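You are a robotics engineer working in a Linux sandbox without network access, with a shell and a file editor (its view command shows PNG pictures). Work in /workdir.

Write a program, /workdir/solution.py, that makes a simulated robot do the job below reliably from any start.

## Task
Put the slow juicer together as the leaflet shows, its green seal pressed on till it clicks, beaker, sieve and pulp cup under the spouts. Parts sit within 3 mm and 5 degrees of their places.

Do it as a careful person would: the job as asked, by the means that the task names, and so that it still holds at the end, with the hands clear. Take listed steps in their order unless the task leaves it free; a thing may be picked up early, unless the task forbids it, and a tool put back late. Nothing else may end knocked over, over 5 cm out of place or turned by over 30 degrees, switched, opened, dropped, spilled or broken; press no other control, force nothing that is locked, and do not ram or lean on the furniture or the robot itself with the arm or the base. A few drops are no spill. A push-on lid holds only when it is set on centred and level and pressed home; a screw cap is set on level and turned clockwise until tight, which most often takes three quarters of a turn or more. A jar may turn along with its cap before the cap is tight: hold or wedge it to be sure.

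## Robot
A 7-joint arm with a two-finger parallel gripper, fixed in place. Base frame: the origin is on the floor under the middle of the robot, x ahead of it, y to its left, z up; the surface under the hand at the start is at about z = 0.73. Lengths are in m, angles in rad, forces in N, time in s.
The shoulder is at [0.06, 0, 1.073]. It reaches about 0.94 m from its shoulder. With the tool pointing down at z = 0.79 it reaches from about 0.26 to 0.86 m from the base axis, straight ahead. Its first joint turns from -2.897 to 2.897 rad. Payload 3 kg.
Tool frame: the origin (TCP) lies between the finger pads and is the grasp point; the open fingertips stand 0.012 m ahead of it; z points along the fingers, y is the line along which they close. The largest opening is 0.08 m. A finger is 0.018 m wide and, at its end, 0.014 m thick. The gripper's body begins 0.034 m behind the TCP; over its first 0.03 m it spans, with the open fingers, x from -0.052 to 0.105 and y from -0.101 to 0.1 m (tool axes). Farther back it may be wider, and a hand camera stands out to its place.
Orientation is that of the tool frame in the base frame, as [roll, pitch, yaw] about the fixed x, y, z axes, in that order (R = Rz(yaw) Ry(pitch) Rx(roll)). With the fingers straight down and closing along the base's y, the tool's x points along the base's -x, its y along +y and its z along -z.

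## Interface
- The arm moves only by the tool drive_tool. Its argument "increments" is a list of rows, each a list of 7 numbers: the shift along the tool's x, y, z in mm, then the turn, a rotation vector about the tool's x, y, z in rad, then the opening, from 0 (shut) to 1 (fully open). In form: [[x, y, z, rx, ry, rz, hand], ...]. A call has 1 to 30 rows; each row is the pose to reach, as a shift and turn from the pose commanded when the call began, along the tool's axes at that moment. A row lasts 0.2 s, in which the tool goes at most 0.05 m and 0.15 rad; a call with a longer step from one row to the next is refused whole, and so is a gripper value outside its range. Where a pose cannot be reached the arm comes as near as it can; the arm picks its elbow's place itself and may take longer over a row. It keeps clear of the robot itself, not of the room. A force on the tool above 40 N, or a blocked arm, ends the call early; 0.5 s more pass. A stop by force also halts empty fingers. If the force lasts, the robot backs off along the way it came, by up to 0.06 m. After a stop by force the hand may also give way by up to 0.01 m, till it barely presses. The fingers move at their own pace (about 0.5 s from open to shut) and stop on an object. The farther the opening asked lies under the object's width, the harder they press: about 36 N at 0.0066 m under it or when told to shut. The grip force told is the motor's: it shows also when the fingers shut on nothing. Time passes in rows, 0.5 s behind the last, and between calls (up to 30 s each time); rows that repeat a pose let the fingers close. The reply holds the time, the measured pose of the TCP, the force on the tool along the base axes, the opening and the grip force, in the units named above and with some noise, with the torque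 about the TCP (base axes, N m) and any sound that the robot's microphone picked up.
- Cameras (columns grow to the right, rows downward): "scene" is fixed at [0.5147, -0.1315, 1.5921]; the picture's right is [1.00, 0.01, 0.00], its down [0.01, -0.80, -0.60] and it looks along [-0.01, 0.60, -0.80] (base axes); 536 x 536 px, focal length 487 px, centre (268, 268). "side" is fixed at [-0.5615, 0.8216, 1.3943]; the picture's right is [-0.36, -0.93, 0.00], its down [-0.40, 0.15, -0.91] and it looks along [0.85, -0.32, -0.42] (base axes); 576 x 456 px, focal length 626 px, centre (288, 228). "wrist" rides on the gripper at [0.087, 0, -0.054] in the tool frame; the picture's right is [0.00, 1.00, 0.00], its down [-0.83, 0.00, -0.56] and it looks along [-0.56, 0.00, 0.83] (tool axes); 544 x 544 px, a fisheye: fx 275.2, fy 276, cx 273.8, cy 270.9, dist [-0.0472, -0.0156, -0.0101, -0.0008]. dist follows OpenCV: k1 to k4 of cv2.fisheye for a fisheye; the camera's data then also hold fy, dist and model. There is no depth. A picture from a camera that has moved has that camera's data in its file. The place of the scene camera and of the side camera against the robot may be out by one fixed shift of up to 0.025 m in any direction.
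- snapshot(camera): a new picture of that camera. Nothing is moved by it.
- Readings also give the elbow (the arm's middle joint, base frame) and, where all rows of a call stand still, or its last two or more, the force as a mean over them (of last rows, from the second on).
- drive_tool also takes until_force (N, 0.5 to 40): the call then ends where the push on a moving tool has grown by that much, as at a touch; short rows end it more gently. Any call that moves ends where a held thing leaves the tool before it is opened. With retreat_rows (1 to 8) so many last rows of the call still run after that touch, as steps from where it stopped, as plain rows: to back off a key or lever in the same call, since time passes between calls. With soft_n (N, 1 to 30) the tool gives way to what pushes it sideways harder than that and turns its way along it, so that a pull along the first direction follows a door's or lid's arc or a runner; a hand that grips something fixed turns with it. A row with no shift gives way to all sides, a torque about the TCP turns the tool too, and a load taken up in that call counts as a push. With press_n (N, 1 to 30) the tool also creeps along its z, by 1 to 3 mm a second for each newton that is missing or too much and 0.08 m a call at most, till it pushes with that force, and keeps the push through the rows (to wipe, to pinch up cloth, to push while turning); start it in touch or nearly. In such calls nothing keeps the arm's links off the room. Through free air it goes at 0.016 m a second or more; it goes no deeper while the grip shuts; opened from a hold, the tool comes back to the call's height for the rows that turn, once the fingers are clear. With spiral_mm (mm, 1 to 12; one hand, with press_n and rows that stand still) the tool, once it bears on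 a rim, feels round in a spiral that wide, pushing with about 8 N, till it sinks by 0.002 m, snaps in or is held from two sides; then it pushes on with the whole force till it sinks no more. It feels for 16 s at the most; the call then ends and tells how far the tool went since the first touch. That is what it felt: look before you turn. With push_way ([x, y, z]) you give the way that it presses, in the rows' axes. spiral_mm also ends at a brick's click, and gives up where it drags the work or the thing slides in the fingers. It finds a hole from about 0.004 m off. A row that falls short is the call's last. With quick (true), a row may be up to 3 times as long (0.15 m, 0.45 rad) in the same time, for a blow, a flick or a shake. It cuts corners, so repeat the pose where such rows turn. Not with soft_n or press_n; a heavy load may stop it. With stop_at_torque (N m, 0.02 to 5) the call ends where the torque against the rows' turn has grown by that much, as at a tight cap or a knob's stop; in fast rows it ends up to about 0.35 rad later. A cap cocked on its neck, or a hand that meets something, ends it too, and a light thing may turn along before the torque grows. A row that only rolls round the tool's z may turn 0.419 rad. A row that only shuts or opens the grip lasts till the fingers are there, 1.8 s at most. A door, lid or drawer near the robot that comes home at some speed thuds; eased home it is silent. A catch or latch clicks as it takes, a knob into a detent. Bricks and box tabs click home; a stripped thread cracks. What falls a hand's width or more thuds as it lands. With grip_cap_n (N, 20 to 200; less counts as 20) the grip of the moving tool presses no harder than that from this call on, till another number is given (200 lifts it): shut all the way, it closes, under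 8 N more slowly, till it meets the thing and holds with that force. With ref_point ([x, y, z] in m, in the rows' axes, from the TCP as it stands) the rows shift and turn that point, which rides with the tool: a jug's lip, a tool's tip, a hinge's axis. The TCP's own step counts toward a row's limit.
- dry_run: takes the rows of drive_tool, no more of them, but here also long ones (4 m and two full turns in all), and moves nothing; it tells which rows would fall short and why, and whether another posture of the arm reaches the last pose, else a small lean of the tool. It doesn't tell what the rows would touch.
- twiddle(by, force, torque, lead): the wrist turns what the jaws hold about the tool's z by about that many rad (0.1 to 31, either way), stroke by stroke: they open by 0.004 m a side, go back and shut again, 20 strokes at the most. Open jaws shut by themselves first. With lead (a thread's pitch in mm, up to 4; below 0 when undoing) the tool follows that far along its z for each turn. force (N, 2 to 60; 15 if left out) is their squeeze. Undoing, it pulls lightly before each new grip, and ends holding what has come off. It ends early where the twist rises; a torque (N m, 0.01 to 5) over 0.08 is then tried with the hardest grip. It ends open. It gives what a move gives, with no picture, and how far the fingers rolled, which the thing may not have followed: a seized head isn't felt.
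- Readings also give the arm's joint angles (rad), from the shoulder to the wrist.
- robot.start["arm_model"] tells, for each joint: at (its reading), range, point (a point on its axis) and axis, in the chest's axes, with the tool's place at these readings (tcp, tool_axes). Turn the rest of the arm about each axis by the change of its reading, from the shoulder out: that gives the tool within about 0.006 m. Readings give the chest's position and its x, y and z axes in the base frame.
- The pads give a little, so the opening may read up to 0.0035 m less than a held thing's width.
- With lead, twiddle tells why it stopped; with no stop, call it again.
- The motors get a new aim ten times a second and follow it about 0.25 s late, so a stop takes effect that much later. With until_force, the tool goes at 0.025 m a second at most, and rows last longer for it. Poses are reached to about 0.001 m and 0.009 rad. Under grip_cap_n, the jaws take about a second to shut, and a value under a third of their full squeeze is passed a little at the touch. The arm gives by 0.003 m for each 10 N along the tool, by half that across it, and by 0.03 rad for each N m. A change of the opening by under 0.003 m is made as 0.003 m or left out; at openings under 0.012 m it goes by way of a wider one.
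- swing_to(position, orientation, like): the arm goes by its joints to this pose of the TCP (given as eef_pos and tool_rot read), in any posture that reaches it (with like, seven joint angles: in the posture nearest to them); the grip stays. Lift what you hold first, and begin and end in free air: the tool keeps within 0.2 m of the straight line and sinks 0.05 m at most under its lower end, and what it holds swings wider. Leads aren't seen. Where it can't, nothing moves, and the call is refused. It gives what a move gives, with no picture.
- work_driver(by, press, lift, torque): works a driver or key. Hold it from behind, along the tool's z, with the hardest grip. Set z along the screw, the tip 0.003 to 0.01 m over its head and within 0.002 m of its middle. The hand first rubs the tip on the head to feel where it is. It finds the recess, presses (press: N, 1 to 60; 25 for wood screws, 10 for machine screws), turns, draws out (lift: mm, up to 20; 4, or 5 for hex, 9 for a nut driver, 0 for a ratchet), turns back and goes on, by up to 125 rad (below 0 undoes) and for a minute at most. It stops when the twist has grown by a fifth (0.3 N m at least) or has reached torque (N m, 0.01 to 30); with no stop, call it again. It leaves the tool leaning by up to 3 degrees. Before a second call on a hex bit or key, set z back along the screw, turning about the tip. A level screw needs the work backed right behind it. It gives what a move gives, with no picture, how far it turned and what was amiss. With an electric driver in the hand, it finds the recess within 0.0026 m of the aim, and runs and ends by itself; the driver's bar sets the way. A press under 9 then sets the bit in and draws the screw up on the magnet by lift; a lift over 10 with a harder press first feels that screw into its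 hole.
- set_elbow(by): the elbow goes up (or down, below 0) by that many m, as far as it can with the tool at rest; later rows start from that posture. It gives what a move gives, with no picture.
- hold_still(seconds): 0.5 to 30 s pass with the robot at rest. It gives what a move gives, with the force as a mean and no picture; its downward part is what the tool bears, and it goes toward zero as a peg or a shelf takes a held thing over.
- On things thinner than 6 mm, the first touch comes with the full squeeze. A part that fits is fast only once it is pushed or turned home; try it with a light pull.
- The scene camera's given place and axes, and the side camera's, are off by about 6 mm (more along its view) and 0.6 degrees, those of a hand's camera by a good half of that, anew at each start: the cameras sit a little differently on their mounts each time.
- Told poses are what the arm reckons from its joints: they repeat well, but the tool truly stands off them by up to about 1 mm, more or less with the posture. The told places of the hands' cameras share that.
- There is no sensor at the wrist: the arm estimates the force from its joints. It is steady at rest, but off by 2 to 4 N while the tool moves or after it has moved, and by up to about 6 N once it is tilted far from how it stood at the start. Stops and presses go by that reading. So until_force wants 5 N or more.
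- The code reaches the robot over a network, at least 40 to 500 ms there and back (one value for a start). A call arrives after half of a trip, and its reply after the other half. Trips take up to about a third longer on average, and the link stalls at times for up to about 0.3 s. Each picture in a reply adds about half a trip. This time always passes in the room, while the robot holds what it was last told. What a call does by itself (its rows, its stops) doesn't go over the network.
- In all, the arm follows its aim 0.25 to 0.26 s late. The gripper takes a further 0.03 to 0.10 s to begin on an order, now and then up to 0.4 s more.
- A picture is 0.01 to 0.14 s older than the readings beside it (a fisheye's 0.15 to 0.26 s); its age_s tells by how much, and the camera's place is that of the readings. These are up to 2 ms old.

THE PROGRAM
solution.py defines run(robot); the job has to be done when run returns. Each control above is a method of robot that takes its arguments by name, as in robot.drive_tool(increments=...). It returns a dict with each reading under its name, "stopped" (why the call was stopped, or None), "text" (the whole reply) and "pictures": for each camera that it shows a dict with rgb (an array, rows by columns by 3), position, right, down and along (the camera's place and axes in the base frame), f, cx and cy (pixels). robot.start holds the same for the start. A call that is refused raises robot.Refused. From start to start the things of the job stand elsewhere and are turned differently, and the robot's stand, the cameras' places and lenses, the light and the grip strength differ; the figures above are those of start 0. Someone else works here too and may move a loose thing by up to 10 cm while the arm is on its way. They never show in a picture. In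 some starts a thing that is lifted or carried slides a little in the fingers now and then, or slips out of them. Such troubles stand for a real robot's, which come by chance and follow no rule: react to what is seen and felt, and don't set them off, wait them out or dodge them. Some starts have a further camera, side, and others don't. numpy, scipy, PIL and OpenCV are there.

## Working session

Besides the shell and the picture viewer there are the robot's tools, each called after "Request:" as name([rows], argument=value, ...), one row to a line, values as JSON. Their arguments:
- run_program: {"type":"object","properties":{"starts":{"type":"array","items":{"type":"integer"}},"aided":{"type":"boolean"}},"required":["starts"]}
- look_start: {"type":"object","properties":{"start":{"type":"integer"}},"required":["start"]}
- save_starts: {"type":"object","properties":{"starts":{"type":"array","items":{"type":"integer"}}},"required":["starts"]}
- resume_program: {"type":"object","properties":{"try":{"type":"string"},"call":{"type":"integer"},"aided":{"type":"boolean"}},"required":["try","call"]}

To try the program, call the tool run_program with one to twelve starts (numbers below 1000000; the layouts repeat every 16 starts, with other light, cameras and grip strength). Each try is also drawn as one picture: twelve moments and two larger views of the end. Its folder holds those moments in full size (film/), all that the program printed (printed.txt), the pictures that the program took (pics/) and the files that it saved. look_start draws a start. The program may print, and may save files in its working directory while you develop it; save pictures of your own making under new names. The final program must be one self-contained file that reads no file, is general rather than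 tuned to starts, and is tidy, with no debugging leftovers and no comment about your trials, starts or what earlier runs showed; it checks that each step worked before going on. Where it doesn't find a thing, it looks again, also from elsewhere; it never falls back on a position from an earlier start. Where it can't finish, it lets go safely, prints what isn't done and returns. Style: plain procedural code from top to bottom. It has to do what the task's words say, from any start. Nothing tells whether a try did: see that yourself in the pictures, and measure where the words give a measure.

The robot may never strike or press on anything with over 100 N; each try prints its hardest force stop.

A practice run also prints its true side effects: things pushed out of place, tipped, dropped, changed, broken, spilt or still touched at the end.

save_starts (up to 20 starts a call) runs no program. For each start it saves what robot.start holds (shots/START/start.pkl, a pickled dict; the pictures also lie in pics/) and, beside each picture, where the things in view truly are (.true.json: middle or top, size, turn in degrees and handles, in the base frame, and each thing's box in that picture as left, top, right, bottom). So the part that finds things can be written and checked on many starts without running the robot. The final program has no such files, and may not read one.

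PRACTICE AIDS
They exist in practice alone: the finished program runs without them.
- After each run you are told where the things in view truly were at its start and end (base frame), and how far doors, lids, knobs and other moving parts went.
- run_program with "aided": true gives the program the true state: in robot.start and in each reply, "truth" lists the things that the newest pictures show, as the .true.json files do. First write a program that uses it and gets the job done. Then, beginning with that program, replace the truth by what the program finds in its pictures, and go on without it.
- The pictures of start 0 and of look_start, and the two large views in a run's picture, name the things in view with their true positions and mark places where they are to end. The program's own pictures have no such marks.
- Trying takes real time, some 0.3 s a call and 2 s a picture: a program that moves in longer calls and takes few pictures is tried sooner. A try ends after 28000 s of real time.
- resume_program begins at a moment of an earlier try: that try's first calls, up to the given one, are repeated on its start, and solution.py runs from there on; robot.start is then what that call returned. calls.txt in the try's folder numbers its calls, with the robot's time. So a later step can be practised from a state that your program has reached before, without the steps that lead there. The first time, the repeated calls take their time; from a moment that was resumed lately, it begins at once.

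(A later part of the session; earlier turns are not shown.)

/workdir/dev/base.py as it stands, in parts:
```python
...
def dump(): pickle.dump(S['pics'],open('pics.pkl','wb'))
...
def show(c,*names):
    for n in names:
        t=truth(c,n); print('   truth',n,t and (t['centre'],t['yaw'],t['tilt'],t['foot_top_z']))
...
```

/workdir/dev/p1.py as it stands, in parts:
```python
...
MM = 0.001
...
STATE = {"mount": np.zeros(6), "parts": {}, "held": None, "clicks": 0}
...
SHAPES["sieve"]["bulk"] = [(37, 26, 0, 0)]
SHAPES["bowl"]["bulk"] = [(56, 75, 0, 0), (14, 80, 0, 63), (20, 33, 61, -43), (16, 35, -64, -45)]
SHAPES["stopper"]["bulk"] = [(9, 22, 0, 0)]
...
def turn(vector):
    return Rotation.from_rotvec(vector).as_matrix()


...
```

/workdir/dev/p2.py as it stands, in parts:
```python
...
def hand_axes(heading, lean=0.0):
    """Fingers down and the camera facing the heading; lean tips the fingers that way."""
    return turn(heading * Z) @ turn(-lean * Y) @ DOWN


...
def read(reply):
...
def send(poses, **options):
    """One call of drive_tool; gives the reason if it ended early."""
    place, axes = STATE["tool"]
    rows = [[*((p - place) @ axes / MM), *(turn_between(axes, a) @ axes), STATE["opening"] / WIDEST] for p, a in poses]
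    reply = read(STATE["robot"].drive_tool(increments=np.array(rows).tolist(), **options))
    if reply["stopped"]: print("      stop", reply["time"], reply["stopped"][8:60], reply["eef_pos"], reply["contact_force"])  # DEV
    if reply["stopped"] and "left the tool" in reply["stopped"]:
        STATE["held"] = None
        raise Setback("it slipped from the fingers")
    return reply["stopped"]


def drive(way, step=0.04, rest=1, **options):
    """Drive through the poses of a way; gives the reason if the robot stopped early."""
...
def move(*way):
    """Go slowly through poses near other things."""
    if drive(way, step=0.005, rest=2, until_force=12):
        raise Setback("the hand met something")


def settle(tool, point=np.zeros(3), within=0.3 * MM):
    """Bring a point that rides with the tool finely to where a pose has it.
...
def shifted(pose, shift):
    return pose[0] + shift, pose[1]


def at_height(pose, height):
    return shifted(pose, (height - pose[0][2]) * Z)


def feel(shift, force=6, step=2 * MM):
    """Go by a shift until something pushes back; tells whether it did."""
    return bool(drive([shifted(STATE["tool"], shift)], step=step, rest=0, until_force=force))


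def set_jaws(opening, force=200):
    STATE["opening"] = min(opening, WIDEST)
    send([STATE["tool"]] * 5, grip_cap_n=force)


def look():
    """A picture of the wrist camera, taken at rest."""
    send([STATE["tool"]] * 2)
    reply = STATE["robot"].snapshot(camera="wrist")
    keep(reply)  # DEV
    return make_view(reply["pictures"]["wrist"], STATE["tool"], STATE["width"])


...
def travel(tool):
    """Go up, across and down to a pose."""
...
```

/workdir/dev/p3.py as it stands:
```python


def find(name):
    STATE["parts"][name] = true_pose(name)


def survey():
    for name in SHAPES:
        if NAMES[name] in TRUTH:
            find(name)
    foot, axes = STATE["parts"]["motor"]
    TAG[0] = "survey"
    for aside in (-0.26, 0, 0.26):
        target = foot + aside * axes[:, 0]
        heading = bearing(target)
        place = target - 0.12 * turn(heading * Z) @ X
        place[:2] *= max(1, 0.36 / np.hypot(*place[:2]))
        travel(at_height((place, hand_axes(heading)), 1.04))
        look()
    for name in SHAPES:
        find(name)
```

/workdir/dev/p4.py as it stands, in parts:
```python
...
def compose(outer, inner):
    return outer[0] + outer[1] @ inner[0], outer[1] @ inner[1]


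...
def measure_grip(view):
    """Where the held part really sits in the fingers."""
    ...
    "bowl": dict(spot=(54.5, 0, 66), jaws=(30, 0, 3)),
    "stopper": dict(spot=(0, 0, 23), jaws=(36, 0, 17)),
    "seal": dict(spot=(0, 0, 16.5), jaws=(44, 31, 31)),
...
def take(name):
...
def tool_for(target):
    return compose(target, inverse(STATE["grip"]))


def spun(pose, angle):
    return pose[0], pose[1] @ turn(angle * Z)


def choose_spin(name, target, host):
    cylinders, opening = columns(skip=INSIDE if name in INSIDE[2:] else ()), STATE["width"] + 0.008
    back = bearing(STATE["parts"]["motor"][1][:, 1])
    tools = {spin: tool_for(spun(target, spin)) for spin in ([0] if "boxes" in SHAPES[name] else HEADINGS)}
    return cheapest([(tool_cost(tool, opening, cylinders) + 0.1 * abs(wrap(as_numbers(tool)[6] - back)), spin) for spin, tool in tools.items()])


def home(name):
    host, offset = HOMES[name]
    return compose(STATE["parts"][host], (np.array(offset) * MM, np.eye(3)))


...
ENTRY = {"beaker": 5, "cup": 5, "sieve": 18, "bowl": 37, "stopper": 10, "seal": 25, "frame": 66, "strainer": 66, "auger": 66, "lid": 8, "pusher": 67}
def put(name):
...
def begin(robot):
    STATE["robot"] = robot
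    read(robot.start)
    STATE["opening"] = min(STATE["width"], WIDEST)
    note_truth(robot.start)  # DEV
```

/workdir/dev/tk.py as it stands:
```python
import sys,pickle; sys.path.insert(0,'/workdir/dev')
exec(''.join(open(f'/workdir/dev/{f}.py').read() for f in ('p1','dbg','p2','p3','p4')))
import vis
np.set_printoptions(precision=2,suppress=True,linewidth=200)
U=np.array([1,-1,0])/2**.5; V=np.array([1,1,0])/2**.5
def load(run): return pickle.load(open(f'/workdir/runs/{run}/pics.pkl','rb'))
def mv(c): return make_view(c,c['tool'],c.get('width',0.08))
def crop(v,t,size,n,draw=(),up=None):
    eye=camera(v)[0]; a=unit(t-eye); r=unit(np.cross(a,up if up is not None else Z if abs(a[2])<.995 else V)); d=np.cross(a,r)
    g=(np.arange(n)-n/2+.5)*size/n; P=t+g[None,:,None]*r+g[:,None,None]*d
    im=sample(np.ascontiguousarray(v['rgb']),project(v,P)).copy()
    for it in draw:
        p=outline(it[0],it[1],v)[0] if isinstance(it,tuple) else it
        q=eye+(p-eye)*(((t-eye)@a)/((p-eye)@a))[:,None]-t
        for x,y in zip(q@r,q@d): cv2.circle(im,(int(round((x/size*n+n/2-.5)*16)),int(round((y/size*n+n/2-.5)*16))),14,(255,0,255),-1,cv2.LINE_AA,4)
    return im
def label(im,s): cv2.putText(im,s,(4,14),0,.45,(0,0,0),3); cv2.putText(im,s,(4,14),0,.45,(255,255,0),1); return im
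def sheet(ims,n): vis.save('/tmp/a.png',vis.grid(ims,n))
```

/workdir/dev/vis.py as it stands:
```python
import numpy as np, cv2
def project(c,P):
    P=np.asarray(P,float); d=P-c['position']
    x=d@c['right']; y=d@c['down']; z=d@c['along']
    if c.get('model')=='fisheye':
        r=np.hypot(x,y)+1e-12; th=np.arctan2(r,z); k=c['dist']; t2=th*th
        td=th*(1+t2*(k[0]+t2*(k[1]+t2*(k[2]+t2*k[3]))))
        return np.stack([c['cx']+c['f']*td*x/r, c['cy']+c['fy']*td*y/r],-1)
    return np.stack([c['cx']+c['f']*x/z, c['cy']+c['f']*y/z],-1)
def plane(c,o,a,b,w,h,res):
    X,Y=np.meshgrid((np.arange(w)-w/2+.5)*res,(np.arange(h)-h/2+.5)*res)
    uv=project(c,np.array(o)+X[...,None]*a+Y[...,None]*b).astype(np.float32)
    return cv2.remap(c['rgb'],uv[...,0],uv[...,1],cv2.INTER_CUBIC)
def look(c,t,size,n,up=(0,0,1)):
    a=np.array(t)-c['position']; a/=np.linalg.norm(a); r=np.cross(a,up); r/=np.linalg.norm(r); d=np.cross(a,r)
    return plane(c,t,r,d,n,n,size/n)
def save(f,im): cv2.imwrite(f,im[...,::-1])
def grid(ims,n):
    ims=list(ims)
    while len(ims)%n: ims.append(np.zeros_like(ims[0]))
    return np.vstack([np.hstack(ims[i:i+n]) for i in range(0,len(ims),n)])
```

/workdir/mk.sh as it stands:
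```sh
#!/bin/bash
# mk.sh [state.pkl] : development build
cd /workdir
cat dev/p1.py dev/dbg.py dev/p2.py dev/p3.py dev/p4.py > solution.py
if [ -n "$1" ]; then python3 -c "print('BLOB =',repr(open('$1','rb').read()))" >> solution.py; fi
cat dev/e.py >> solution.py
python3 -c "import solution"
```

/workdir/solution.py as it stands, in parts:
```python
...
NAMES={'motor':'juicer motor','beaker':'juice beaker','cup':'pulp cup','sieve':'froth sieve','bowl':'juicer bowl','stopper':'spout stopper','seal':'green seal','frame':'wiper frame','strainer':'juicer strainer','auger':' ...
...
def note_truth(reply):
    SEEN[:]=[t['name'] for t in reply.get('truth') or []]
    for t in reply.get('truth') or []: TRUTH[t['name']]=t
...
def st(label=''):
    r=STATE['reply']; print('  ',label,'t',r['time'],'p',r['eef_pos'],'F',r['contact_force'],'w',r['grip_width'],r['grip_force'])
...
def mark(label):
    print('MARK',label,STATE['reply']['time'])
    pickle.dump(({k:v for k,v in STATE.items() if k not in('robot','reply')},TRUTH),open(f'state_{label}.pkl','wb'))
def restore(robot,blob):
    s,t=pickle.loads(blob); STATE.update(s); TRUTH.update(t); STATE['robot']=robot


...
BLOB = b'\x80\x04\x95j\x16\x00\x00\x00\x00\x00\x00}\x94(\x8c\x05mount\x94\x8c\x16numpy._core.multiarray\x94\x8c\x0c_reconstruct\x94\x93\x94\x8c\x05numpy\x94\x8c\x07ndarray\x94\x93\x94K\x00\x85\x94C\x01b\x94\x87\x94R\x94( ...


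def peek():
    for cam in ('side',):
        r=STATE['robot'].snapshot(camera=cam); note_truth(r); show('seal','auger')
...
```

Request:
resume_program(try="027_start13", call=179, aided=true)

```text
start 13: the program ran to its end; ended at 353 s after 49 calls; force stops 0; side effects: sj auger is still touched; picture: runs/031_start13/film.png
truly, at the start (base frame, m): juicer motor middle [0.427, 0.357, 0.812], turned -45.0 degrees; juicer bowl middle [0.147, 0.486, 0.774], turned -45.0 degrees; wiper frame middle [0.207, 0.606, 0.762], turned -45.0 degrees; juicer strainer middle [0.322, 0.54, 0.765], turned -45.0 degrees; auger middle [0.581, 0.021, 0.771], turned -45.0 degrees; chute lid middle [0.5, 0.123, 0.781], turned -45.0 degrees; fruit pusher middle [0.713, 0.153, 0.773], turned -172.0 degrees; spout stopper middle [0.181, 0.346, 0.745], turned 173.0 degrees; juice beaker middle [0.568, 0.224, 0.775], turned -45.0 degrees; pulp cup middle [0.646, 0.093, 0.775], turned -147.0 degrees; froth sieve middle [0.67, 0.27, 0.747], turned 41.0 degrees; green seal middle [0.346, 0.717, 0.734], turned 33.0 degrees; left draining tray middle [0.224, 0.532, 0.736], turned -45.0 degrees; right draining tray middle [0.603, 0.153, 0.736], turned -45.0 degrees; juicer leaflet middle [0.761, 0.651, 1.033], turned -46.0 degrees
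truly, at the end (base frame, m): juicer motor middle [0.427, 0.357, 0.812], turned -45.0 degrees; juicer bowl middle [0.439, 0.369, 0.892], turned -45.0 degrees; wiper frame middle [0.207, 0.606, 0.762], turned -45.0 degrees; juicer strainer middle [0.322, 0.54, 0.765], turned -45.0 degrees; auger middle [0.429, 0.365, 0.986], turned -175.0 degrees; chute lid middle [0.5, 0.123, 0.781], turned -45.0 degrees; fruit pusher middle [0.713, 0.153, 0.773], turned -172.0 degrees; spout stopper middle [0.181, 0.346, 0.745], turned 173.0 degrees; juice beaker middle [0.338, 0.385, 0.779], turned -65.0 degrees; pulp cup middle [0.456, 0.268, 0.779], turned -91.0 degrees; froth sieve middle [0.339, 0.385, 0.817], turned 21.0 degrees; green seal middle [0.436, 0.366, 0.867], turned -96.0 degrees; left draining tray middle [0.224, 0.532, 0.736], turned -45.0 degrees; right draining tray middle [0.603, 0.153, 0.736], turned -45.0 degrees; juicer leaflet middle [0.761, 0.651, 1.033], turned -46.0 degrees
 1.2 -9.8 18.8] [1.0, -1.9, 21.8] [-0.1, 0.08, 0.13] 0.0195
   [  0.5 -10.1  17.9] [-0.3, -2.8, 25.8] [-0.1, -0.04, 0.16] 0.0195
   [ 0.3 -9.9 17.8] [-0.4, 1.0, 30.6] [-0.26, -0.02, 0.12] 0.0195
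      truth seal ([0.437, 0.367, 0.868], 36.0, 2, [0.863, 0.873])
      truth auger ([0.436, 0.376, 0.909], 95.0, 2, [0.87, 0.948])
e 0.0075 -59.99999999999999 settled [-0.  -7.2 24.3]
      stop 298.5 in row 5: the force on the tool changed by as much a [0.4324, 0.3733, 0.9449] [1.5, -1.6, -0.8]
   touch at [-0.1 -7.7 18.3] t 298.5 p [0.4324, 0.3733, 0.9449] F [1.5, -1.6, -0.8] w 0.0195 31.4
   [ 0.6 -7.7 18. ] [0.5, -1.8, 5.7] [0.09, 0.12, 0.11] 0.0195
   [ 0.7 -7.7 17.9] [0.7, -1.3, 9.4] [0.15, 0.02, 0.11] 0.0195
   [ 0.7 -7.6 17.9] [1.6, -0.6, 16.1] [0.07, -0.02, 0.14] 0.0195
   [ 0.6 -7.7 17.7] [-0.3, -1.1, 21.3] [-0.21, -0.07, 0.11] 0.0195
   [ 0.8 -7.7 17.7] [-0.6, -1.8, 27.1] [-0.29, -0.13, 0.08] 0.0195
   [ 1.  -7.8 17.7] [2.2, -0.3, 32.4] [-0.27, 0.1, 0.16] 0.0195
      truth seal ([0.437, 0.366, 0.868], 48.0, 2, [0.862, 0.873])
      truth auger ([0.433, 0.373, 0.909], 125.0, 1, [0.871, 0.947])
e 0.0075 -29.999999999999996 settled [-0.2 -7.6 23.9]
      stop 316.7 in row 5: the force on the tool changed by as much a [0.4301, 0.3711, 0.9453] [1.3, 0.9, 1.1]
   touch at [ 1.1 -7.2 18.7] t 316.7 p [0.4301, 0.3711, 0.9453] F [1.3, 0.9, 1.1] w 0.0195 30.8
   [ 0.8 -7.1 18.3] [1.4, 1.2, 4.4] [-0.23, 0.07, 0.06] 0.0195
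   [ 1.1 -6.8 17.9] [1.1, -2.4, 10.0] [-0.08, 0.16, 0.07] 0.0195
   [ 2.7 -7.  17.6] [0.2, -0.4, 14.8] [-0.37, 0.0, 0.04] 0.0195
   [ 2.9 -6.8 17.6] [0.3, -0.7, 20.5] [-0.39, -0.02, -0.01] 0.0195
   [ 2.7 -7.  17.6] [1.1, 0.2, 25.3] [-0.08, -0.24, 0.06] 0.0195
   [ 2.6 -6.9 17.6] [3.4, 1.8, 32.0] [-0.07, -0.29, 0.1] 0.0195
      truth seal ([0.437, 0.366, 0.868], 64.0, 3, [0.862, 0.873])
      truth auger ([0.431, 0.371, 0.909], 155.0, 1, [0.871, 0.947])
e 0.0075 0.0 settled [ 0.1 -7.8 23.9]
      stop 343.9 in row 6: the force on the tool changed by as much a [0.4287, 0.366, 0.9455] [0.6, -0.7, -0.3]
   touch at [ 0.3 -7.1 18.9] t 343.9 p [0.4287, 0.366, 0.9455] F [0.6, -0.7, -0.3] w 0.0195 30.8
   [ 0.4 -7.  18.4] [1.5, -1.0, 6.2] [-0.05, -0.01, 0.02] 0.0195
      heard snap 346.5
   [ 0.6 -6.8 17.8] [-1.6, -3.3, 11.8] [0.0, -0.08, 0.03] 0.0195
      truth seal ([0.436, 0.366, 0.867], -96.0, 0, [0.863, 0.872])
      truth auger ([0.429, 0.366, 0.909], -175.0, 0, [0.872, 0.947])
      truth seal ([0.436, 0.366, 0.867], -96.0, 0, [0.863, 0.872])
```

```bash
cd /workdir; cat > dev/e.py <<'E'


def peek():
    r=STATE['robot'].snapshot(camera='side'); note_truth(r)
    a,s=TRUTH[NAMES['auger']],TRUTH[NAMES['seal']]
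    return f"auger {a['centre'][:2]} tilt {a['tilt']} z {a['foot_top_z']} seal {s['centre'][:2]} tilt {s['tilt']} z {s['foot_top_z']}"
def press(high, offset, top):
    B=STATE['parts']['bowl']; axes=hand_axes(high-np.pi/2); pt=STATE['grip'][0]; d=turn(high*Z)@X
    h=lambda: ((STATE['tool'][0]+STATE['tool'][1]@pt-B[0])@axes*1000*(1,1,-1)).round(1)
    goal=B[0]-offset*d+top*Z
    move(at_height(STATE['tool'],(goal-axes@pt)[2]+.002),(goal-axes@pt+.002*Z,axes))
    settle((goal-axes@pt,axes),pt,.4*MM)
    drive([shifted(STATE['tool'],-(top-.008)*Z)],step=2*MM,rest=0,until_force=6); print('e',offset*1000,h(),STATE['reply']['contact_force'],peek())
def run(robot):
    try:
        restore(robot,BLOB); begin(robot); STATE['opening']=0; set_jaws(0,200); st('grip')
        high=0; B=STATE['parts']['bowl']; axes=hand_axes(high-np.pi/2); pt=STATE['grip'][0]; d=turn(high*Z)@X
        B=STATE['parts']['bowl']=(np.array([.4367,.3664,.852]),B[1])
        move((B[0]-.008*d+.08*Z-axes@pt,axes))
        for e,top in ((16,40),(14,40),(13,40),(12,38),(11,27),(10,27),(9,27),(8,27),(6,27),(5,27),(4,27),(3,27)):
            press(0,e*MM,top*MM)
        move(shifted(STATE['tool'],.07*Z))
    finally:
        dump()
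E
sed -i 's/^    if reply\["stopped"\]: print("      stop"/    if reply["stopped"] and "changed by" not in reply["stopped"]: print("      stop"/' dev/p2.py
./mk.sh runs/026_start13/state_auger.pkl
```

```text
(no output)
```

Request:
resume_program(try="027_start13", call=179, aided=true)

```text
start 13: the program ran to its end; ended at 420 s after 88 calls; force stops 0; side effects: sj auger is still touched; picture: runs/032_start13/film.png
truly, at the start (base frame, m): juicer motor middle [0.427, 0.357, 0.812], turned -45.0 degrees; juicer bowl middle [0.147, 0.486, 0.774], turned -45.0 degrees; wiper frame middle [0.207, 0.606, 0.762], turned -45.0 degrees; juicer strainer middle [0.322, 0.54, 0.765], turned -45.0 degrees; auger middle [0.581, 0.021, 0.771], turned -45.0 degrees; chute lid middle [0.5, 0.123, 0.781], turned -45.0 degrees; fruit pusher middle [0.713, 0.153, 0.773], turned -172.0 degrees; spout stopper middle [0.181, 0.346, 0.745], turned 173.0 degrees; juice beaker middle [0.568, 0.224, 0.775], turned -45.0 degrees; pulp cup middle [0.646, 0.093, 0.775], turned -147.0 degrees; froth sieve middle [0.67, 0.27, 0.747], turned 41.0 degrees; green seal middle [0.346, 0.717, 0.734], turned 33.0 degrees; left draining tray middle [0.224, 0.532, 0.736], turned -45.0 degrees; right draining tray middle [0.603, 0.153, 0.736], turned -45.0 degrees; juicer leaflet middle [0.761, 0.651, 1.033], turned -46.0 degrees
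truly, at the end (base frame, m): juicer motor middle [0.427, 0.357, 0.812], turned -45.0 degrees; juicer bowl middle [0.439, 0.369, 0.892], turned -45.0 degrees; wiper frame middle [0.207, 0.606, 0.762], turned -45.0 degrees; juicer strainer middle [0.322, 0.54, 0.765], turned -45.0 degrees; auger middle [0.433, 0.366, 0.978], turned -175.0 degrees; chute lid middle [0.5, 0.123, 0.781], turned -45.0 degrees; fruit pusher middle [0.713, 0.153, 0.773], turned -172.0 degrees; spout stopper middle [0.181, 0.346, 0.745], turned 173.0 degrees; juice beaker middle [0.338, 0.385, 0.779], turned -65.0 degrees; pulp cup middle [0.456, 0.268, 0.779], turned -91.0 degrees; froth sieve middle [0.339, 0.385, 0.817], turned 21.0 degrees; green seal middle [0.436, 0.367, 0.868], turned 36.0 degrees; left draining tray middle [0.224, 0.532, 0.736], turned -45.0 degrees; right draining tray middle [0.603, 0.153, 0.736], turned -45.0 degrees; juicer leaflet middle [0.761, 0.651, 1.033], turned -46.0 degrees
   grip t 274.7 p [0.4123, 0.364, 1.0162] F [2.7, -0.5, -2.9] w 0.0195 31.0
e 16.0 [  0.1 -14.7  30.6] [2.2, -0.8, -0.9] auger [0.422, 0.366] tilt 2 z [0.882, 0.96] seal [0.437, 0.367] tilt 0 z [0.864, 0.873]
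e 14.0 [ -0.  -12.4  20.7] [2.9, -1.1, 0.8] auger [0.424, 0.365] tilt 1 z [0.873, 0.949] seal [0.437, 0.367] tilt 0 z [0.864, 0.873]
e 13.000000000000002 [ -0.4 -12.1  21. ] [1.2, -1.7, -0.7] auger [0.424, 0.365] tilt 1 z [0.873, 0.95] seal [0.437, 0.367] tilt 0 z [0.864, 0.873]
e 12.0 [  0.3 -12.3  20.9] [0.3, -0.1, 0.9] auger [0.424, 0.366] tilt 1 z [0.873, 0.95] seal [0.437, 0.367] tilt 0 z [0.864, 0.873]
e 11.0 [ -0.2 -10.8  20.9] [2.2, -1.0, 0.4] auger [0.426, 0.365] tilt 1 z [0.873, 0.949] seal [0.437, 0.367] tilt 0 z [0.864, 0.873]
e 10.0 [ 0.1 -8.5 19.6] [2.1, -1.6, -0.8] auger [0.428, 0.366] tilt 1 z [0.872, 0.948] seal [0.437, 0.367] tilt 0 z [0.864, 0.873]
e 9.000000000000002 [-0.1 -9.1 19.4] [1.5, 0.3, 0.5] auger [0.427, 0.365] tilt 1 z [0.872, 0.948] seal [0.436, 0.367] tilt 0 z [0.864, 0.873]
e 8.0 [ 0.1 -7.9 19.5] [1.8, 0.1, 0.4] auger [0.428, 0.366] tilt 1 z [0.872, 0.948] seal [0.437, 0.367] tilt 0 z [0.864, 0.873]
e 6.0 [-0.2 -5.6 19.7] [-0.5, 0.1, 0.7] auger [0.431, 0.365] tilt 1 z [0.872, 0.948] seal [0.437, 0.367] tilt 1 z [0.864, 0.873]
e 5.0 [ 0.1 -4.5 19.7] [1.4, -0.8, 0.7] auger [0.432, 0.365] tilt 1 z [0.872, 0.948] seal [0.437, 0.367] tilt 1 z [0.863, 0.873]
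e 4.0 [ 0.6 -3.  18.7] [0.3, -1.8, 1.1] auger [0.433, 0.366] tilt 1 z [0.871, 0.947] seal [0.437, 0.367] tilt 9 z [0.862, 0.878]
e 3.0 [-0.1 -2.6 18. ] [0.8, 0.1, -1.0] auger [0.434, 0.366] tilt 1 z [0.871, 0.947] seal [0.436, 0.367] tilt 0 z [0.864, 0.873]
```

```bash
cd /workdir; cat > dev/e.py <<'E'


def peek():
    r=STATE['robot'].snapshot(camera='side'); note_truth(r)
    a,s=TRUTH[NAMES['auger']],TRUTH[NAMES['seal']]
    return f"auger {a['centre'][:2]} tilt {a['tilt']} z {a['foot_top_z']} seal {s['centre'][:2]} tilt {s['tilt']} z {s['foot_top_z']}"
def press(high, offset, most):
    B=STATE['parts']['bowl']; axes=hand_axes(high-np.pi/2); pt=STATE['grip'][0]; d=turn(high*Z)@X
    h=lambda: ((STATE['tool'][0]+STATE['tool'][1]@pt-B[0])@axes*1000*(1,1,-1)).round(1)
    goal=B[0]-offset*d+.025*Z
    move(at_height(STATE['tool'],(goal-axes@pt)[2]+.002),(goal-axes@pt+.002*Z,axes))
    settle((goal-axes@pt,axes),pt,.4*MM)
    feel(-.012*Z,6); T=STATE['tool']; log=[(h()[2],STATE['reply']['contact_force'][2])]
    for i in range(14):
        now=STATE['tool']
        r=send([(np.r_[T[0][:2],now[0][2]-.003],T[1])]*3)
        F=STATE['reply']['contact_force']; log.append((h()[2],F[2]))
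        if r or STATE['clicks'] or F[2]>most or STATE['tool'][0][2]<T[0][2]-.003: break
    print('e',offset*1000,h(),' '.join(f'{a}@{b:.0f}' for a,b in log),peek())
    send([shifted(STATE['tool'],.015*Z)]*3)
def run(robot):
    try:
        restore(robot,BLOB); begin(robot); STATE['opening']=0; set_jaws(0,200); st('grip')
        high=np.radians(-60); B=STATE['parts']['bowl']; axes=hand_axes(high-np.pi/2); pt=STATE['grip'][0]; d=turn(high*Z)@X
        B=STATE['parts']['bowl']=(np.array([.4367,.3664,.852]),B[1])
        move((B[0]-.008*d+.08*Z-axes@pt,axes))
        for e,most in ((12,30),(12,30),(2.5,20),(8.5,30),(7,30),(12,30)):
            press(high,e*MM,most)
        move(shifted(STATE['tool'],.07*Z))
    finally:
        dump()
E
./mk.sh runs/026_start13/state_auger.pkl
```

```text
(no output)
```

Request:
resume_program(try="027_start13", call=179, aided=true)

```text
start 13: the program ran to its end; ended at 375 s after 71 calls; force stops 0; side effects: sj auger is still touched; picture: runs/033_start13/film.png
truly, at the start (base frame, m): juicer motor middle [0.427, 0.357, 0.812], turned -45.0 degrees; juicer bowl middle [0.147, 0.486, 0.774], turned -45.0 degrees; wiper frame middle [0.207, 0.606, 0.762], turned -45.0 degrees; juicer strainer middle [0.322, 0.54, 0.765], turned -45.0 degrees; auger middle [0.581, 0.021, 0.771], turned -45.0 degrees; chute lid middle [0.5, 0.123, 0.781], turned -45.0 degrees; fruit pusher middle [0.713, 0.153, 0.773], turned -172.0 degrees; spout stopper middle [0.181, 0.346, 0.745], turned 173.0 degrees; juice beaker middle [0.568, 0.224, 0.775], turned -45.0 degrees; pulp cup middle [0.646, 0.093, 0.775], turned -147.0 degrees; froth sieve middle [0.67, 0.27, 0.747], turned 41.0 degrees; green seal middle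 [0.346, 0.717, 0.734], turned 33.0 degrees; left draining tray middle [0.224, 0.532, 0.736], turned -45.0 degrees; right draining tray middle [0.603, 0.153, 0.736], turned -45.0 degrees; juicer leaflet middle [0.761, 0.651, 1.033], turned -46.0 degrees
truly, at the end (base frame, m): juicer motor middle [0.428, 0.357, 0.812], turned -45.0 degrees; juicer bowl middle [0.439, 0.369, 0.892], turned -45.0 degrees; wiper frame middle [0.207, 0.606, 0.762], turned -45.0 degrees; juicer strainer middle [0.322, 0.54, 0.765], turned -45.0 degrees; auger middle [0.429, 0.376, 0.981], turned 125.0 degrees; chute lid middle [0.5, 0.123, 0.781], turned -45.0 degrees; fruit pusher middle [0.713, 0.153, 0.773], turned -172.0 degrees; spout stopper middle [0.181, 0.346, 0.745], turned 173.0 degrees; juice beaker middle [0.338, 0.385, 0.779], turned -65.0 degrees; pulp cup middle [0.456, 0.268, 0.779], turned -91.0 degrees; froth sieve middle [0.339, 0.385, 0.817], turned 21.0 degrees; green seal middle [0.436, 0.367, 0.868], turned 35.0 degrees; left draining tray middle [0.224, 0.532, 0.736], turned -45.0 degrees; right draining tray middle [0.603, 0.153, 0.736], turned -45.0 degrees; juicer leaflet middle [0.761, 0.651, 1.033], turned -46.0 degrees
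   grip t 274.7 p [0.4123, 0.364, 1.0162] F [2.4, -0.6, -3.1] w 0.0195 31.0
e 12.0 [  0.5 -12.9  19.6] 21.1@1 21.0@7 21.0@13 20.8@19 20.7@20 19.6@25 19.6@30 auger [0.43, 0.377] tilt 1 z [0.873, 0.949] seal [0.437, 0.367] tilt 0 z [0.864, 0.873]
e 12.0 [  1.8 -12.   19.3] 19.5@0 19.4@6 19.4@12 19.3@20 19.2@26 19.4@28 19.3@36 auger [0.431, 0.377] tilt 2 z [0.872, 0.949] seal [0.437, 0.367] tilt 0 z [0.864, 0.873]
e 2.5 [ 1.1 -0.   9.7] 14.7@-0 14.5@5 9.7@0 auger [0.436, 0.367] tilt 1 z [0.863, 0.94] seal [0.437, 0.367] tilt 0 z [0.864, 0.873]
e 8.5 [ 1.  -8.3 17.5] 18.4@-0 18.1@6 17.7@10 17.6@17 17.8@23 17.5@26 17.5@32 auger [0.432, 0.374] tilt 2 z [0.871, 0.947] seal [0.438, 0.367] tilt 3 z [0.862, 0.873]
e 7.0 [ 1.7 -6.4 17.6] 18.4@0 17.7@5 17.7@11 17.7@17 17.6@22 17.6@28 17.6@34 auger [0.433, 0.373] tilt 1 z [0.871, 0.947] seal [0.437, 0.367] tilt 4 z [0.862, 0.874]
e 12.0 [  1.2 -12.3  19.4] 19.4@0 19.2@6 19.2@13 19.3@20 19.2@26 19.4@31 auger [0.431, 0.377] tilt 1 z [0.873, 0.949] seal [0.436, 0.367] tilt 0 z [0.864, 0.873]
```

```bash
cd /workdir; cat > dev/e.py <<'E'


def peek():
    r=STATE['robot'].snapshot(camera='side'); note_truth(r)
    a,s=TRUTH[NAMES['auger']],TRUTH[NAMES['seal']]
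    return f"auger {a['centre'][:2]} tilt {a['tilt']} z {a['foot_top_z']} seal {s['centre'][:2]} tilt {s['tilt']} z {s['foot_top_z']}"
def press(high, offset, most):
    B=STATE['parts']['bowl']; axes=hand_axes(high-np.pi/2); pt=STATE['grip'][0]; d=turn(high*Z)@X
    h=lambda: ((STATE['tool'][0]+STATE['tool'][1]@pt-B[0])@axes*1000*(1,1,-1)).round(1)
    goal=B[0]-offset*d+.025*Z
    move(at_height(STATE['tool'],(goal-axes@pt)[2]+.002),(goal-axes@pt+.002*Z,axes))
    settle((goal-axes@pt,axes),pt,.4*MM)
    feel(-.012*Z,6); T=STATE['tool']; log=[(h()[2],STATE['reply']['contact_force'][2])]
    for i in range(14):
        now=STATE['tool']
        r=send([(np.r_[T[0][:2],now[0][2]-.003],T[1])]*3)
        F=STATE['reply']['contact_force']; log.append((h()[2],F[2]))
        if r or STATE['clicks'] or F[2]>most or STATE['tool'][0][2]<T[0][2]-.003: break
    print('e',offset*1000,h(),' '.join(f'{a}@{b:.0f}' for a,b in log),peek())
    last=np.zeros(3); side=np.cross(Z,d)
    for a,b in ((0,-1.5),(0,-3),(0,0),(0,1.5),(0,3),(0,0),(1.5,0),(3,0),(0,0),(-1.5,0),(-3,0),(0,0)):
        if STATE['clicks']: break
        w=np.radians(a*d+b*side); now=STATE['tool']; foot=now[0]+now[1]@pt; R=turn(w-last)@now[1]; last=w
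        r=send([(foot-R@pt,R)]*2)
        print('   rock',a,b,h(),STATE['reply']['contact_force'],peek())
    send([shifted(STATE['tool'],.015*Z)]*3)
def run(robot):
    try:
        restore(robot,BLOB); begin(robot); STATE['opening']=0; set_jaws(0,200); st('grip')
        high=np.radians(-60); B=STATE['parts']['bowl']; axes=hand_axes(high-np.pi/2); pt=STATE['grip'][0]; d=turn(high*Z)@X
        B=STATE['parts']['bowl']=(np.array([.4367,.3664,.852]),B[1])
        move((B[0]-.008*d+.08*Z-axes@pt,axes))
        for e,most in ((8.5,24),):
            press(high,e*MM,most)
        move(shifted(STATE['tool'],.07*Z))
    finally:
        dump()
E
./mk.sh runs/026_start13/state_auger.pkl
```

```text
(no output)
```

Request:
resume_program(try="027_start13", call=179, aided=true)

```text
start 13: the program ran to its end; ended at 302 s after 21 calls; force stops 0; side effects: sj auger is still touched; picture: runs/034_start13/film.png
truly, at the start (base frame, m): juicer motor middle [0.427, 0.357, 0.812], turned -45.0 degrees; juicer bowl middle [0.147, 0.486, 0.774], turned -45.0 degrees; wiper frame middle [0.207, 0.606, 0.762], turned -45.0 degrees; juicer strainer middle [0.322, 0.54, 0.765], turned -45.0 degrees; auger middle [0.581, 0.021, 0.771], turned -45.0 degrees; chute lid middle [0.5, 0.123, 0.781], turned -45.0 degrees; fruit pusher middle [0.713, 0.153, 0.773], turned -172.0 degrees; spout stopper middle [0.181, 0.346, 0.745], turned 173.0 degrees; juice beaker middle [0.568, 0.224, 0.775], turned -45.0 degrees; pulp cup middle [0.646, 0.093, 0.775], turned -147.0 degrees; froth sieve middle [0.67, 0.27, 0.747], turned 41.0 degrees; green seal middle [0.346, 0.717, 0.734], turned 33.0 degrees; left draining tray middle [0.224, 0.532, 0.736], turned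 -45.0 degrees; right draining tray middle [0.603, 0.153, 0.736], turned -45.0 degrees; juicer leaflet middle [0.761, 0.651, 1.033], turned -46.0 degrees
truly, at the end (base frame, m): juicer motor middle [0.428, 0.357, 0.812], turned -45.0 degrees; juicer bowl middle [0.44, 0.37, 0.892], turned -45.0 degrees; wiper frame middle [0.207, 0.606, 0.762], turned -45.0 degrees; juicer strainer middle [0.322, 0.54, 0.765], turned -45.0 degrees; auger middle [0.431, 0.371, 0.981], turned 125.0 degrees; chute lid middle [0.5, 0.123, 0.781], turned -45.0 degrees; fruit pusher middle [0.713, 0.153, 0.773], turned -172.0 degrees; spout stopper middle [0.181, 0.346, 0.745], turned 173.0 degrees; juice beaker middle [0.338, 0.385, 0.779], turned -65.0 degrees; pulp cup middle [0.456, 0.268, 0.779], turned -91.0 degrees; froth sieve middle [0.339, 0.385, 0.817], turned 21.0 degrees; green seal middle [0.437, 0.367, 0.867], turned 36.0 degrees; left draining tray middle [0.224, 0.532, 0.736], turned -45.0 degrees; right draining tray middle [0.603, 0.153, 0.736], turned -45.0 degrees; juicer leaflet middle [0.761, 0.651, 1.033], turned -46.0 degrees
   grip t 274.7 p [0.4123, 0.364, 1.0162] F [2.7, -0.6, -2.9] w 0.0195 31.0
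e 8.5 [ 0.9 -7.9 17.8] 19.8@0 19.5@5 19.1@10 19.1@16 19.1@21 17.8@24 auger [0.432, 0.374] tilt 1 z [0.871, 0.947] seal [0.437, 0.367] tilt 3 z [0.862, 0.873]
   rock 0 -1.5 [ 1.1 -7.6 17.5] [0.8, -2.1, 26.3] auger [0.432, 0.374] tilt 3 z [0.87, 0.948] seal [0.437, 0.367] tilt 3 z [0.863, 0.874]
   rock 0 -3 [ 1.2 -7.1 17.3] [3.8, -4.0, 23.9] auger [0.432, 0.375] tilt 4 z [0.869, 0.949] seal [0.437, 0.366] tilt 2 z [0.863, 0.873]
   rock 0 0 [ 1.1 -7.9 17.4] [0.6, -2.3, 22.6] auger [0.433, 0.374] tilt 1 z [0.871, 0.947] seal [0.437, 0.367] tilt 3 z [0.863, 0.873]
      heard snap 295.9
   rock 0 1.5 [ 1.2 -8.1 18. ] [-0.8, 0.2, 25.1] auger [0.433, 0.373] tilt 1 z [0.872, 0.947] seal [0.437, 0.367] tilt 0 z [0.863, 0.872]
```

```bash
cd /workdir; tail -1 runs/034_start13/calls.txt; sed -i 's/(16, 35, -64, -45)/(14, 32, -65, -45)/' dev/p1.py; sed -i 's/"stopper": dict(spot=(0, 0, 23)/"stopper": dict(spot=(0, 0, 24)/' dev/p4.py
cat > dev/e.py <<'E'


def run(robot):
    try:
        restore(robot,BLOB); begin(robot); STATE['opening']=0
        STATE['grip']=(np.array([0,0,.0727]),STATE['grip'][1])
        STATE['parts']['bowl']=(np.array([.4367,.3664,.852]),STATE['parts']['bowl'][1])
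        spot=(np.array([.581,.021,.734]),STATE['parts']['bowl'][1])
        spin=choose_spin('auger',spot,None); t=tool_for(spun(spot,spin))
        travel(shifted(t,.01*Z)); feel(-.02*Z); st('auger back'); STATE['parts']['auger']=compose(STATE['tool'],STATE['grip'])
        set_jaws(.04); STATE['held']=None; move(shifted(STATE['tool'],.04*Z))
        mark('sealed')
        take('stopper'); mark('stopper_held'); put('stopper'); mark('stopper')
        take('frame'); mark('frame_held'); put('frame'); mark('frame')
        take('strainer'); mark('strainer_held'); put('strainer'); mark('strainer')
    finally:
        dump()
E
./mk.sh runs/026_start13/state_auger.pkl
```

```text
200 301.6 s drive_tool
```

Request:
resume_program(try="034_start13", call=200, aided=true)

```text
start 13: the program ran to its end; ended at 463 s after 67 calls; force stops 0; side effects: none; picture: runs/035_start13/film.png
truly, at the start (base frame, m): juicer motor middle [0.427, 0.357, 0.812], turned -45.0 degrees; juicer bowl middle [0.147, 0.486, 0.774], turned -45.0 degrees; wiper frame middle [0.207, 0.606, 0.762], turned -45.0 degrees; juicer strainer middle [0.322, 0.54, 0.765], turned -45.0 degrees; auger middle [0.581, 0.021, 0.771], turned -45.0 degrees; chute lid middle [0.5, 0.123, 0.781], turned -45.0 degrees; fruit pusher middle [0.713, 0.153, 0.773], turned -172.0 degrees; spout stopper middle [0.181, 0.346, 0.745], turned 173.0 degrees; juice beaker middle [0.568, 0.224, 0.775], turned -45.0 degrees; pulp cup middle [0.646, 0.093, 0.775], turned -147.0 degrees; froth sieve middle [0.67, 0.27, 0.747], turned 41.0 degrees; green seal middle [0.346, 0.717, 0.734], turned 33.0 degrees; left draining tray middle [0.224, 0.532, 0.736], turned -45.0 degrees; right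 draining tray middle [0.603, 0.153, 0.736], turned -45.0 degrees; juicer leaflet middle [0.761, 0.651, 1.033], turned -46.0 degrees
truly, at the end (base frame, m): juicer motor middle [0.428, 0.357, 0.812], turned -45.0 degrees; juicer bowl middle [0.439, 0.369, 0.892], turned -46.0 degrees; wiper frame middle [0.437, 0.367, 0.89], turned -45.0 degrees; juicer strainer middle [0.437, 0.368, 0.893], turned -45.0 degrees; auger middle [0.582, 0.022, 0.771], turned -70.0 degrees; chute lid middle [0.5, 0.123, 0.781], turned -45.0 degrees; fruit pusher middle [0.713, 0.153, 0.773], turned -172.0 degrees; spout stopper middle [0.357, 0.382, 0.893], turned 145.0 degrees; juice beaker middle [0.338, 0.385, 0.779], turned -65.0 degrees; pulp cup middle [0.456, 0.268, 0.779], turned -91.0 degrees; froth sieve middle [0.339, 0.385, 0.817], turned 21.0 degrees; green seal middle [0.436, 0.367, 0.867], turned 35.0 degrees; left draining tray middle [0.224, 0.532, 0.736], turned -45.0 degrees; right draining tray middle [0.603, 0.153, 0.736], turned -45.0 degrees; juicer leaflet middle [0.761, 0.651, 1.033], turned -46.0 degrees
truly, parts that move: coffee mill drawer slides from 0 (shut) to 70 (open) mm: -0 at the start, -0 to -0 on the way, -0 at the end
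   auger back t 323.5 p [0.5813, 0.0219, 0.8066] F [0.6, 0.1, 0.7] w 0.0195 31.1
MARK sealed 328.3
   fit stopper [180.3931 344.9826 733.9631] tilt [ 0. -0.] yaw 173.0 0.92
   gripped stopper t 349.2 p [0.1807, 0.345, 0.7576] F [1.5, -0.1, 1.5] w 0.0167 31.3
MARK stopper_held 351.7
   grip stopper [-1.3802 -0.7358 24.2552] [ 0.7234 -1.3684  0.    ] 0.73
   down stopper: high by 4.8 t 368.9 p [0.3562, 0.3814, 0.9061] F [1.5, -1.8, 0.4] w 0.0167 30.8
      truth stopper ([0.357, 0.382, 0.893], 145.0, 2, [0.882, 0.905])
MARK stopper 374.8
   fit frame [207.0934 604.9215 733.8961] tilt [ 0. -0.] yaw -45.0 0.5
   gripped frame t 397.5 p [0.2067, 0.6049, 0.7929] F [-0.3, -0.3, -0.5] w 0.0651 0.0
MARK frame_held 400.0
   grip frame [-1.4911 -0.6088 59.6876] [ 0.078  -0.9415  0.    ] 0.56
   down frame: high by 0.5 t 413.2 p [0.4362, 0.3667, 0.9222] F [0.8, -1.0, 0.9] w 0.0651 0.2
      truth frame ([0.437, 0.367, 0.89], -45.0, 0, [0.862, 0.918])
MARK frame 419.1
   fit strainer [322.5356 539.2215 733.8579] tilt [ 0. -0.] yaw -45.0 0.78
   gripped strainer t 441.0 p [0.3219, 0.5398, 0.7988] F [1.3, -0.4, -0.5] w 0.0502 0.1
MARK strainer_held 443.5
   grip strainer [-0.873  -1.1299 65.0125] [ 0.288 -0.183  0.   ] 0.69
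   down strainer: high by 0.4 t 456.2 p [0.436, 0.3672, 0.9274] F [0.5, -0.6, 0.5] w 0.0502 0.1
      truth strainer ([0.437, 0.368, 0.893], -45.0, 0, [0.862, 0.924])
MARK strainer 462.2
```

View /workdir/runs/035_start13/film.png

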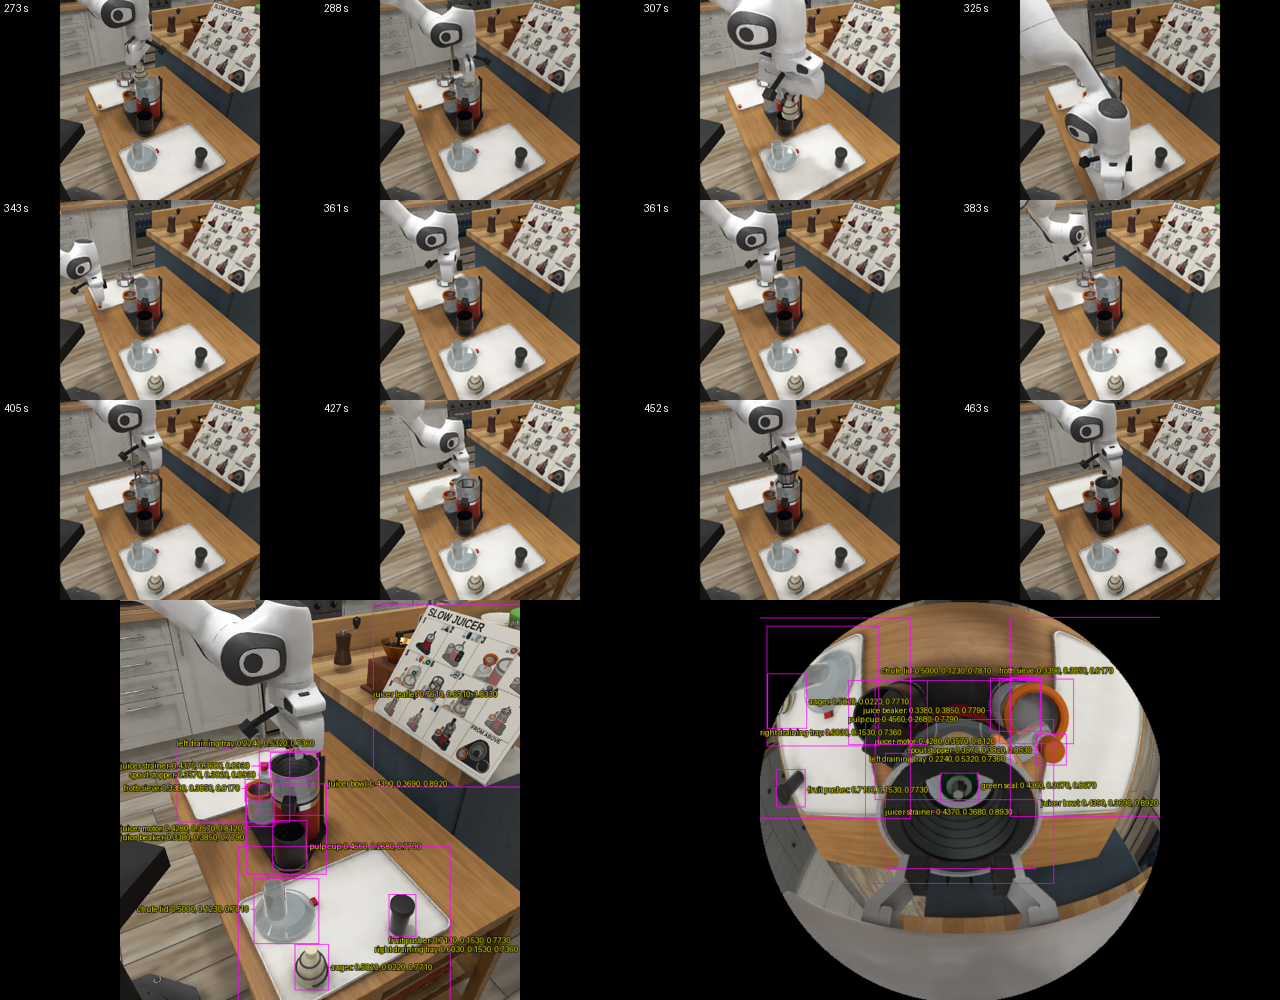

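```bash
cd /workdir; python3 - <<'E'
exec(open('dev/tk.py').read())
P=load('035_start13'); print([c['name'] for c in P])
ims=[]
for c in P:
    STATE['mount']=c['mount']
    if c['name'].startswith('put'):
        ims.append(label(crop(mv(c),np.array([.357,.382,.885]),.08,400),c['name']))
sheet(ims,3)
E
grep -n "351.7\|374.8\|462.2\|328.3" runs/035_start13/calls.txt
```

```text
['take stopper', 'put stopper', 'put stopper', 'take frame', 'put frame', 'put frame', 'take strainer', 'put strainer', 'put strainer']
207:207 328.3 s drive_tool
216:216 351.7 s drive_tool
228:228 374.8 s drive_tool
266:266 462.2 s drive_tool
```

View /tmp/a.png

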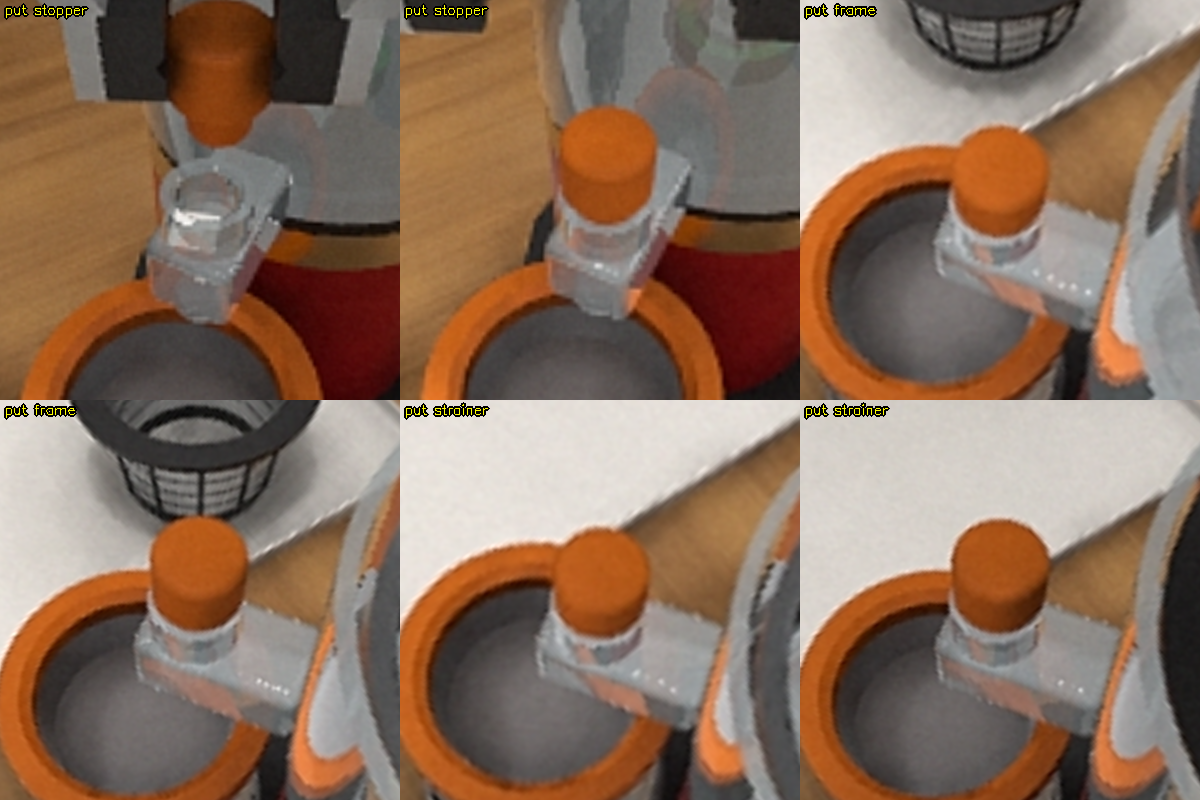

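```bash
cd /workdir; sed -n 216,228p runs/035_start13/calls.txt; cat > dev/e.py <<'E'


def peek(*names):
    r=STATE['robot'].snapshot(camera='side'); note_truth(r)
    return ' '.join(f"{n} {TRUTH[NAMES[n]]['centre'][:2]} tilt {TRUTH[NAMES[n]]['tilt']} z {TRUTH[NAMES[n]]['foot_top_z']}" for n in names if NAMES[n] in SEEN)
def run(robot):
    try:
        restore(robot,BLOB); begin(robot); STATE['opening']=0; name='stopper'
        spin = choose_spin(name, home(name), 'bowl')
        travel(shifted(tool_for(spun(home(name), spin)), (ENTRY[name] + 15) * MM * Z))
        measure_grip(look())
        tool = tool_for(spun(home(name), spin))
        settle(shifted(tool, (ENTRY[name] + 4) * MM * Z))
        feel(-(ENTRY[name] + 8) * MM * Z, 6, 4 * MM); T=STATE['tool']
        print(((STATE['tool'][0]-tool[0])*1000).round(1),STATE['reply']['contact_force'],peek('stopper','bowl'))
        for i in range(12):
            now=STATE['tool']
            r=send([(np.r_[T[0][:2],now[0][2]-.0015],T[1])]*3)
            F=STATE['reply']['contact_force']; print(((STATE['tool'][0]-tool[0])*1000).round(1),F,peek('stopper','bowl'))
            if r or F[2]>22 or STATE['tool'][0][2]<tool[0][2]-.004: break
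        send([shifted(STATE['tool'],.0003*F[2]*Z)]*3); st()
        set_jaws(.036); move(shifted(STATE['tool'], 0.04 * Z)); look(); show('stopper','bowl')
    finally:
        dump()
E
./mk.sh runs/035_start13/state_stopper_held.pkl
```

```text
216 351.7 s drive_tool
217 355.2 s drive_tool
218 359.6 s drive_tool
219 360.8 s drive_tool
220 361.0 s snapshot
221 362.8 s drive_tool
222 364.3 s drive_tool
223 365.8 s drive_tool
224 367.3 s drive_tool
225 368.9 s drive_tool
226 370.9 s drive_tool
227 373.7 s drive_tool
228 374.8 s drive_tool
```

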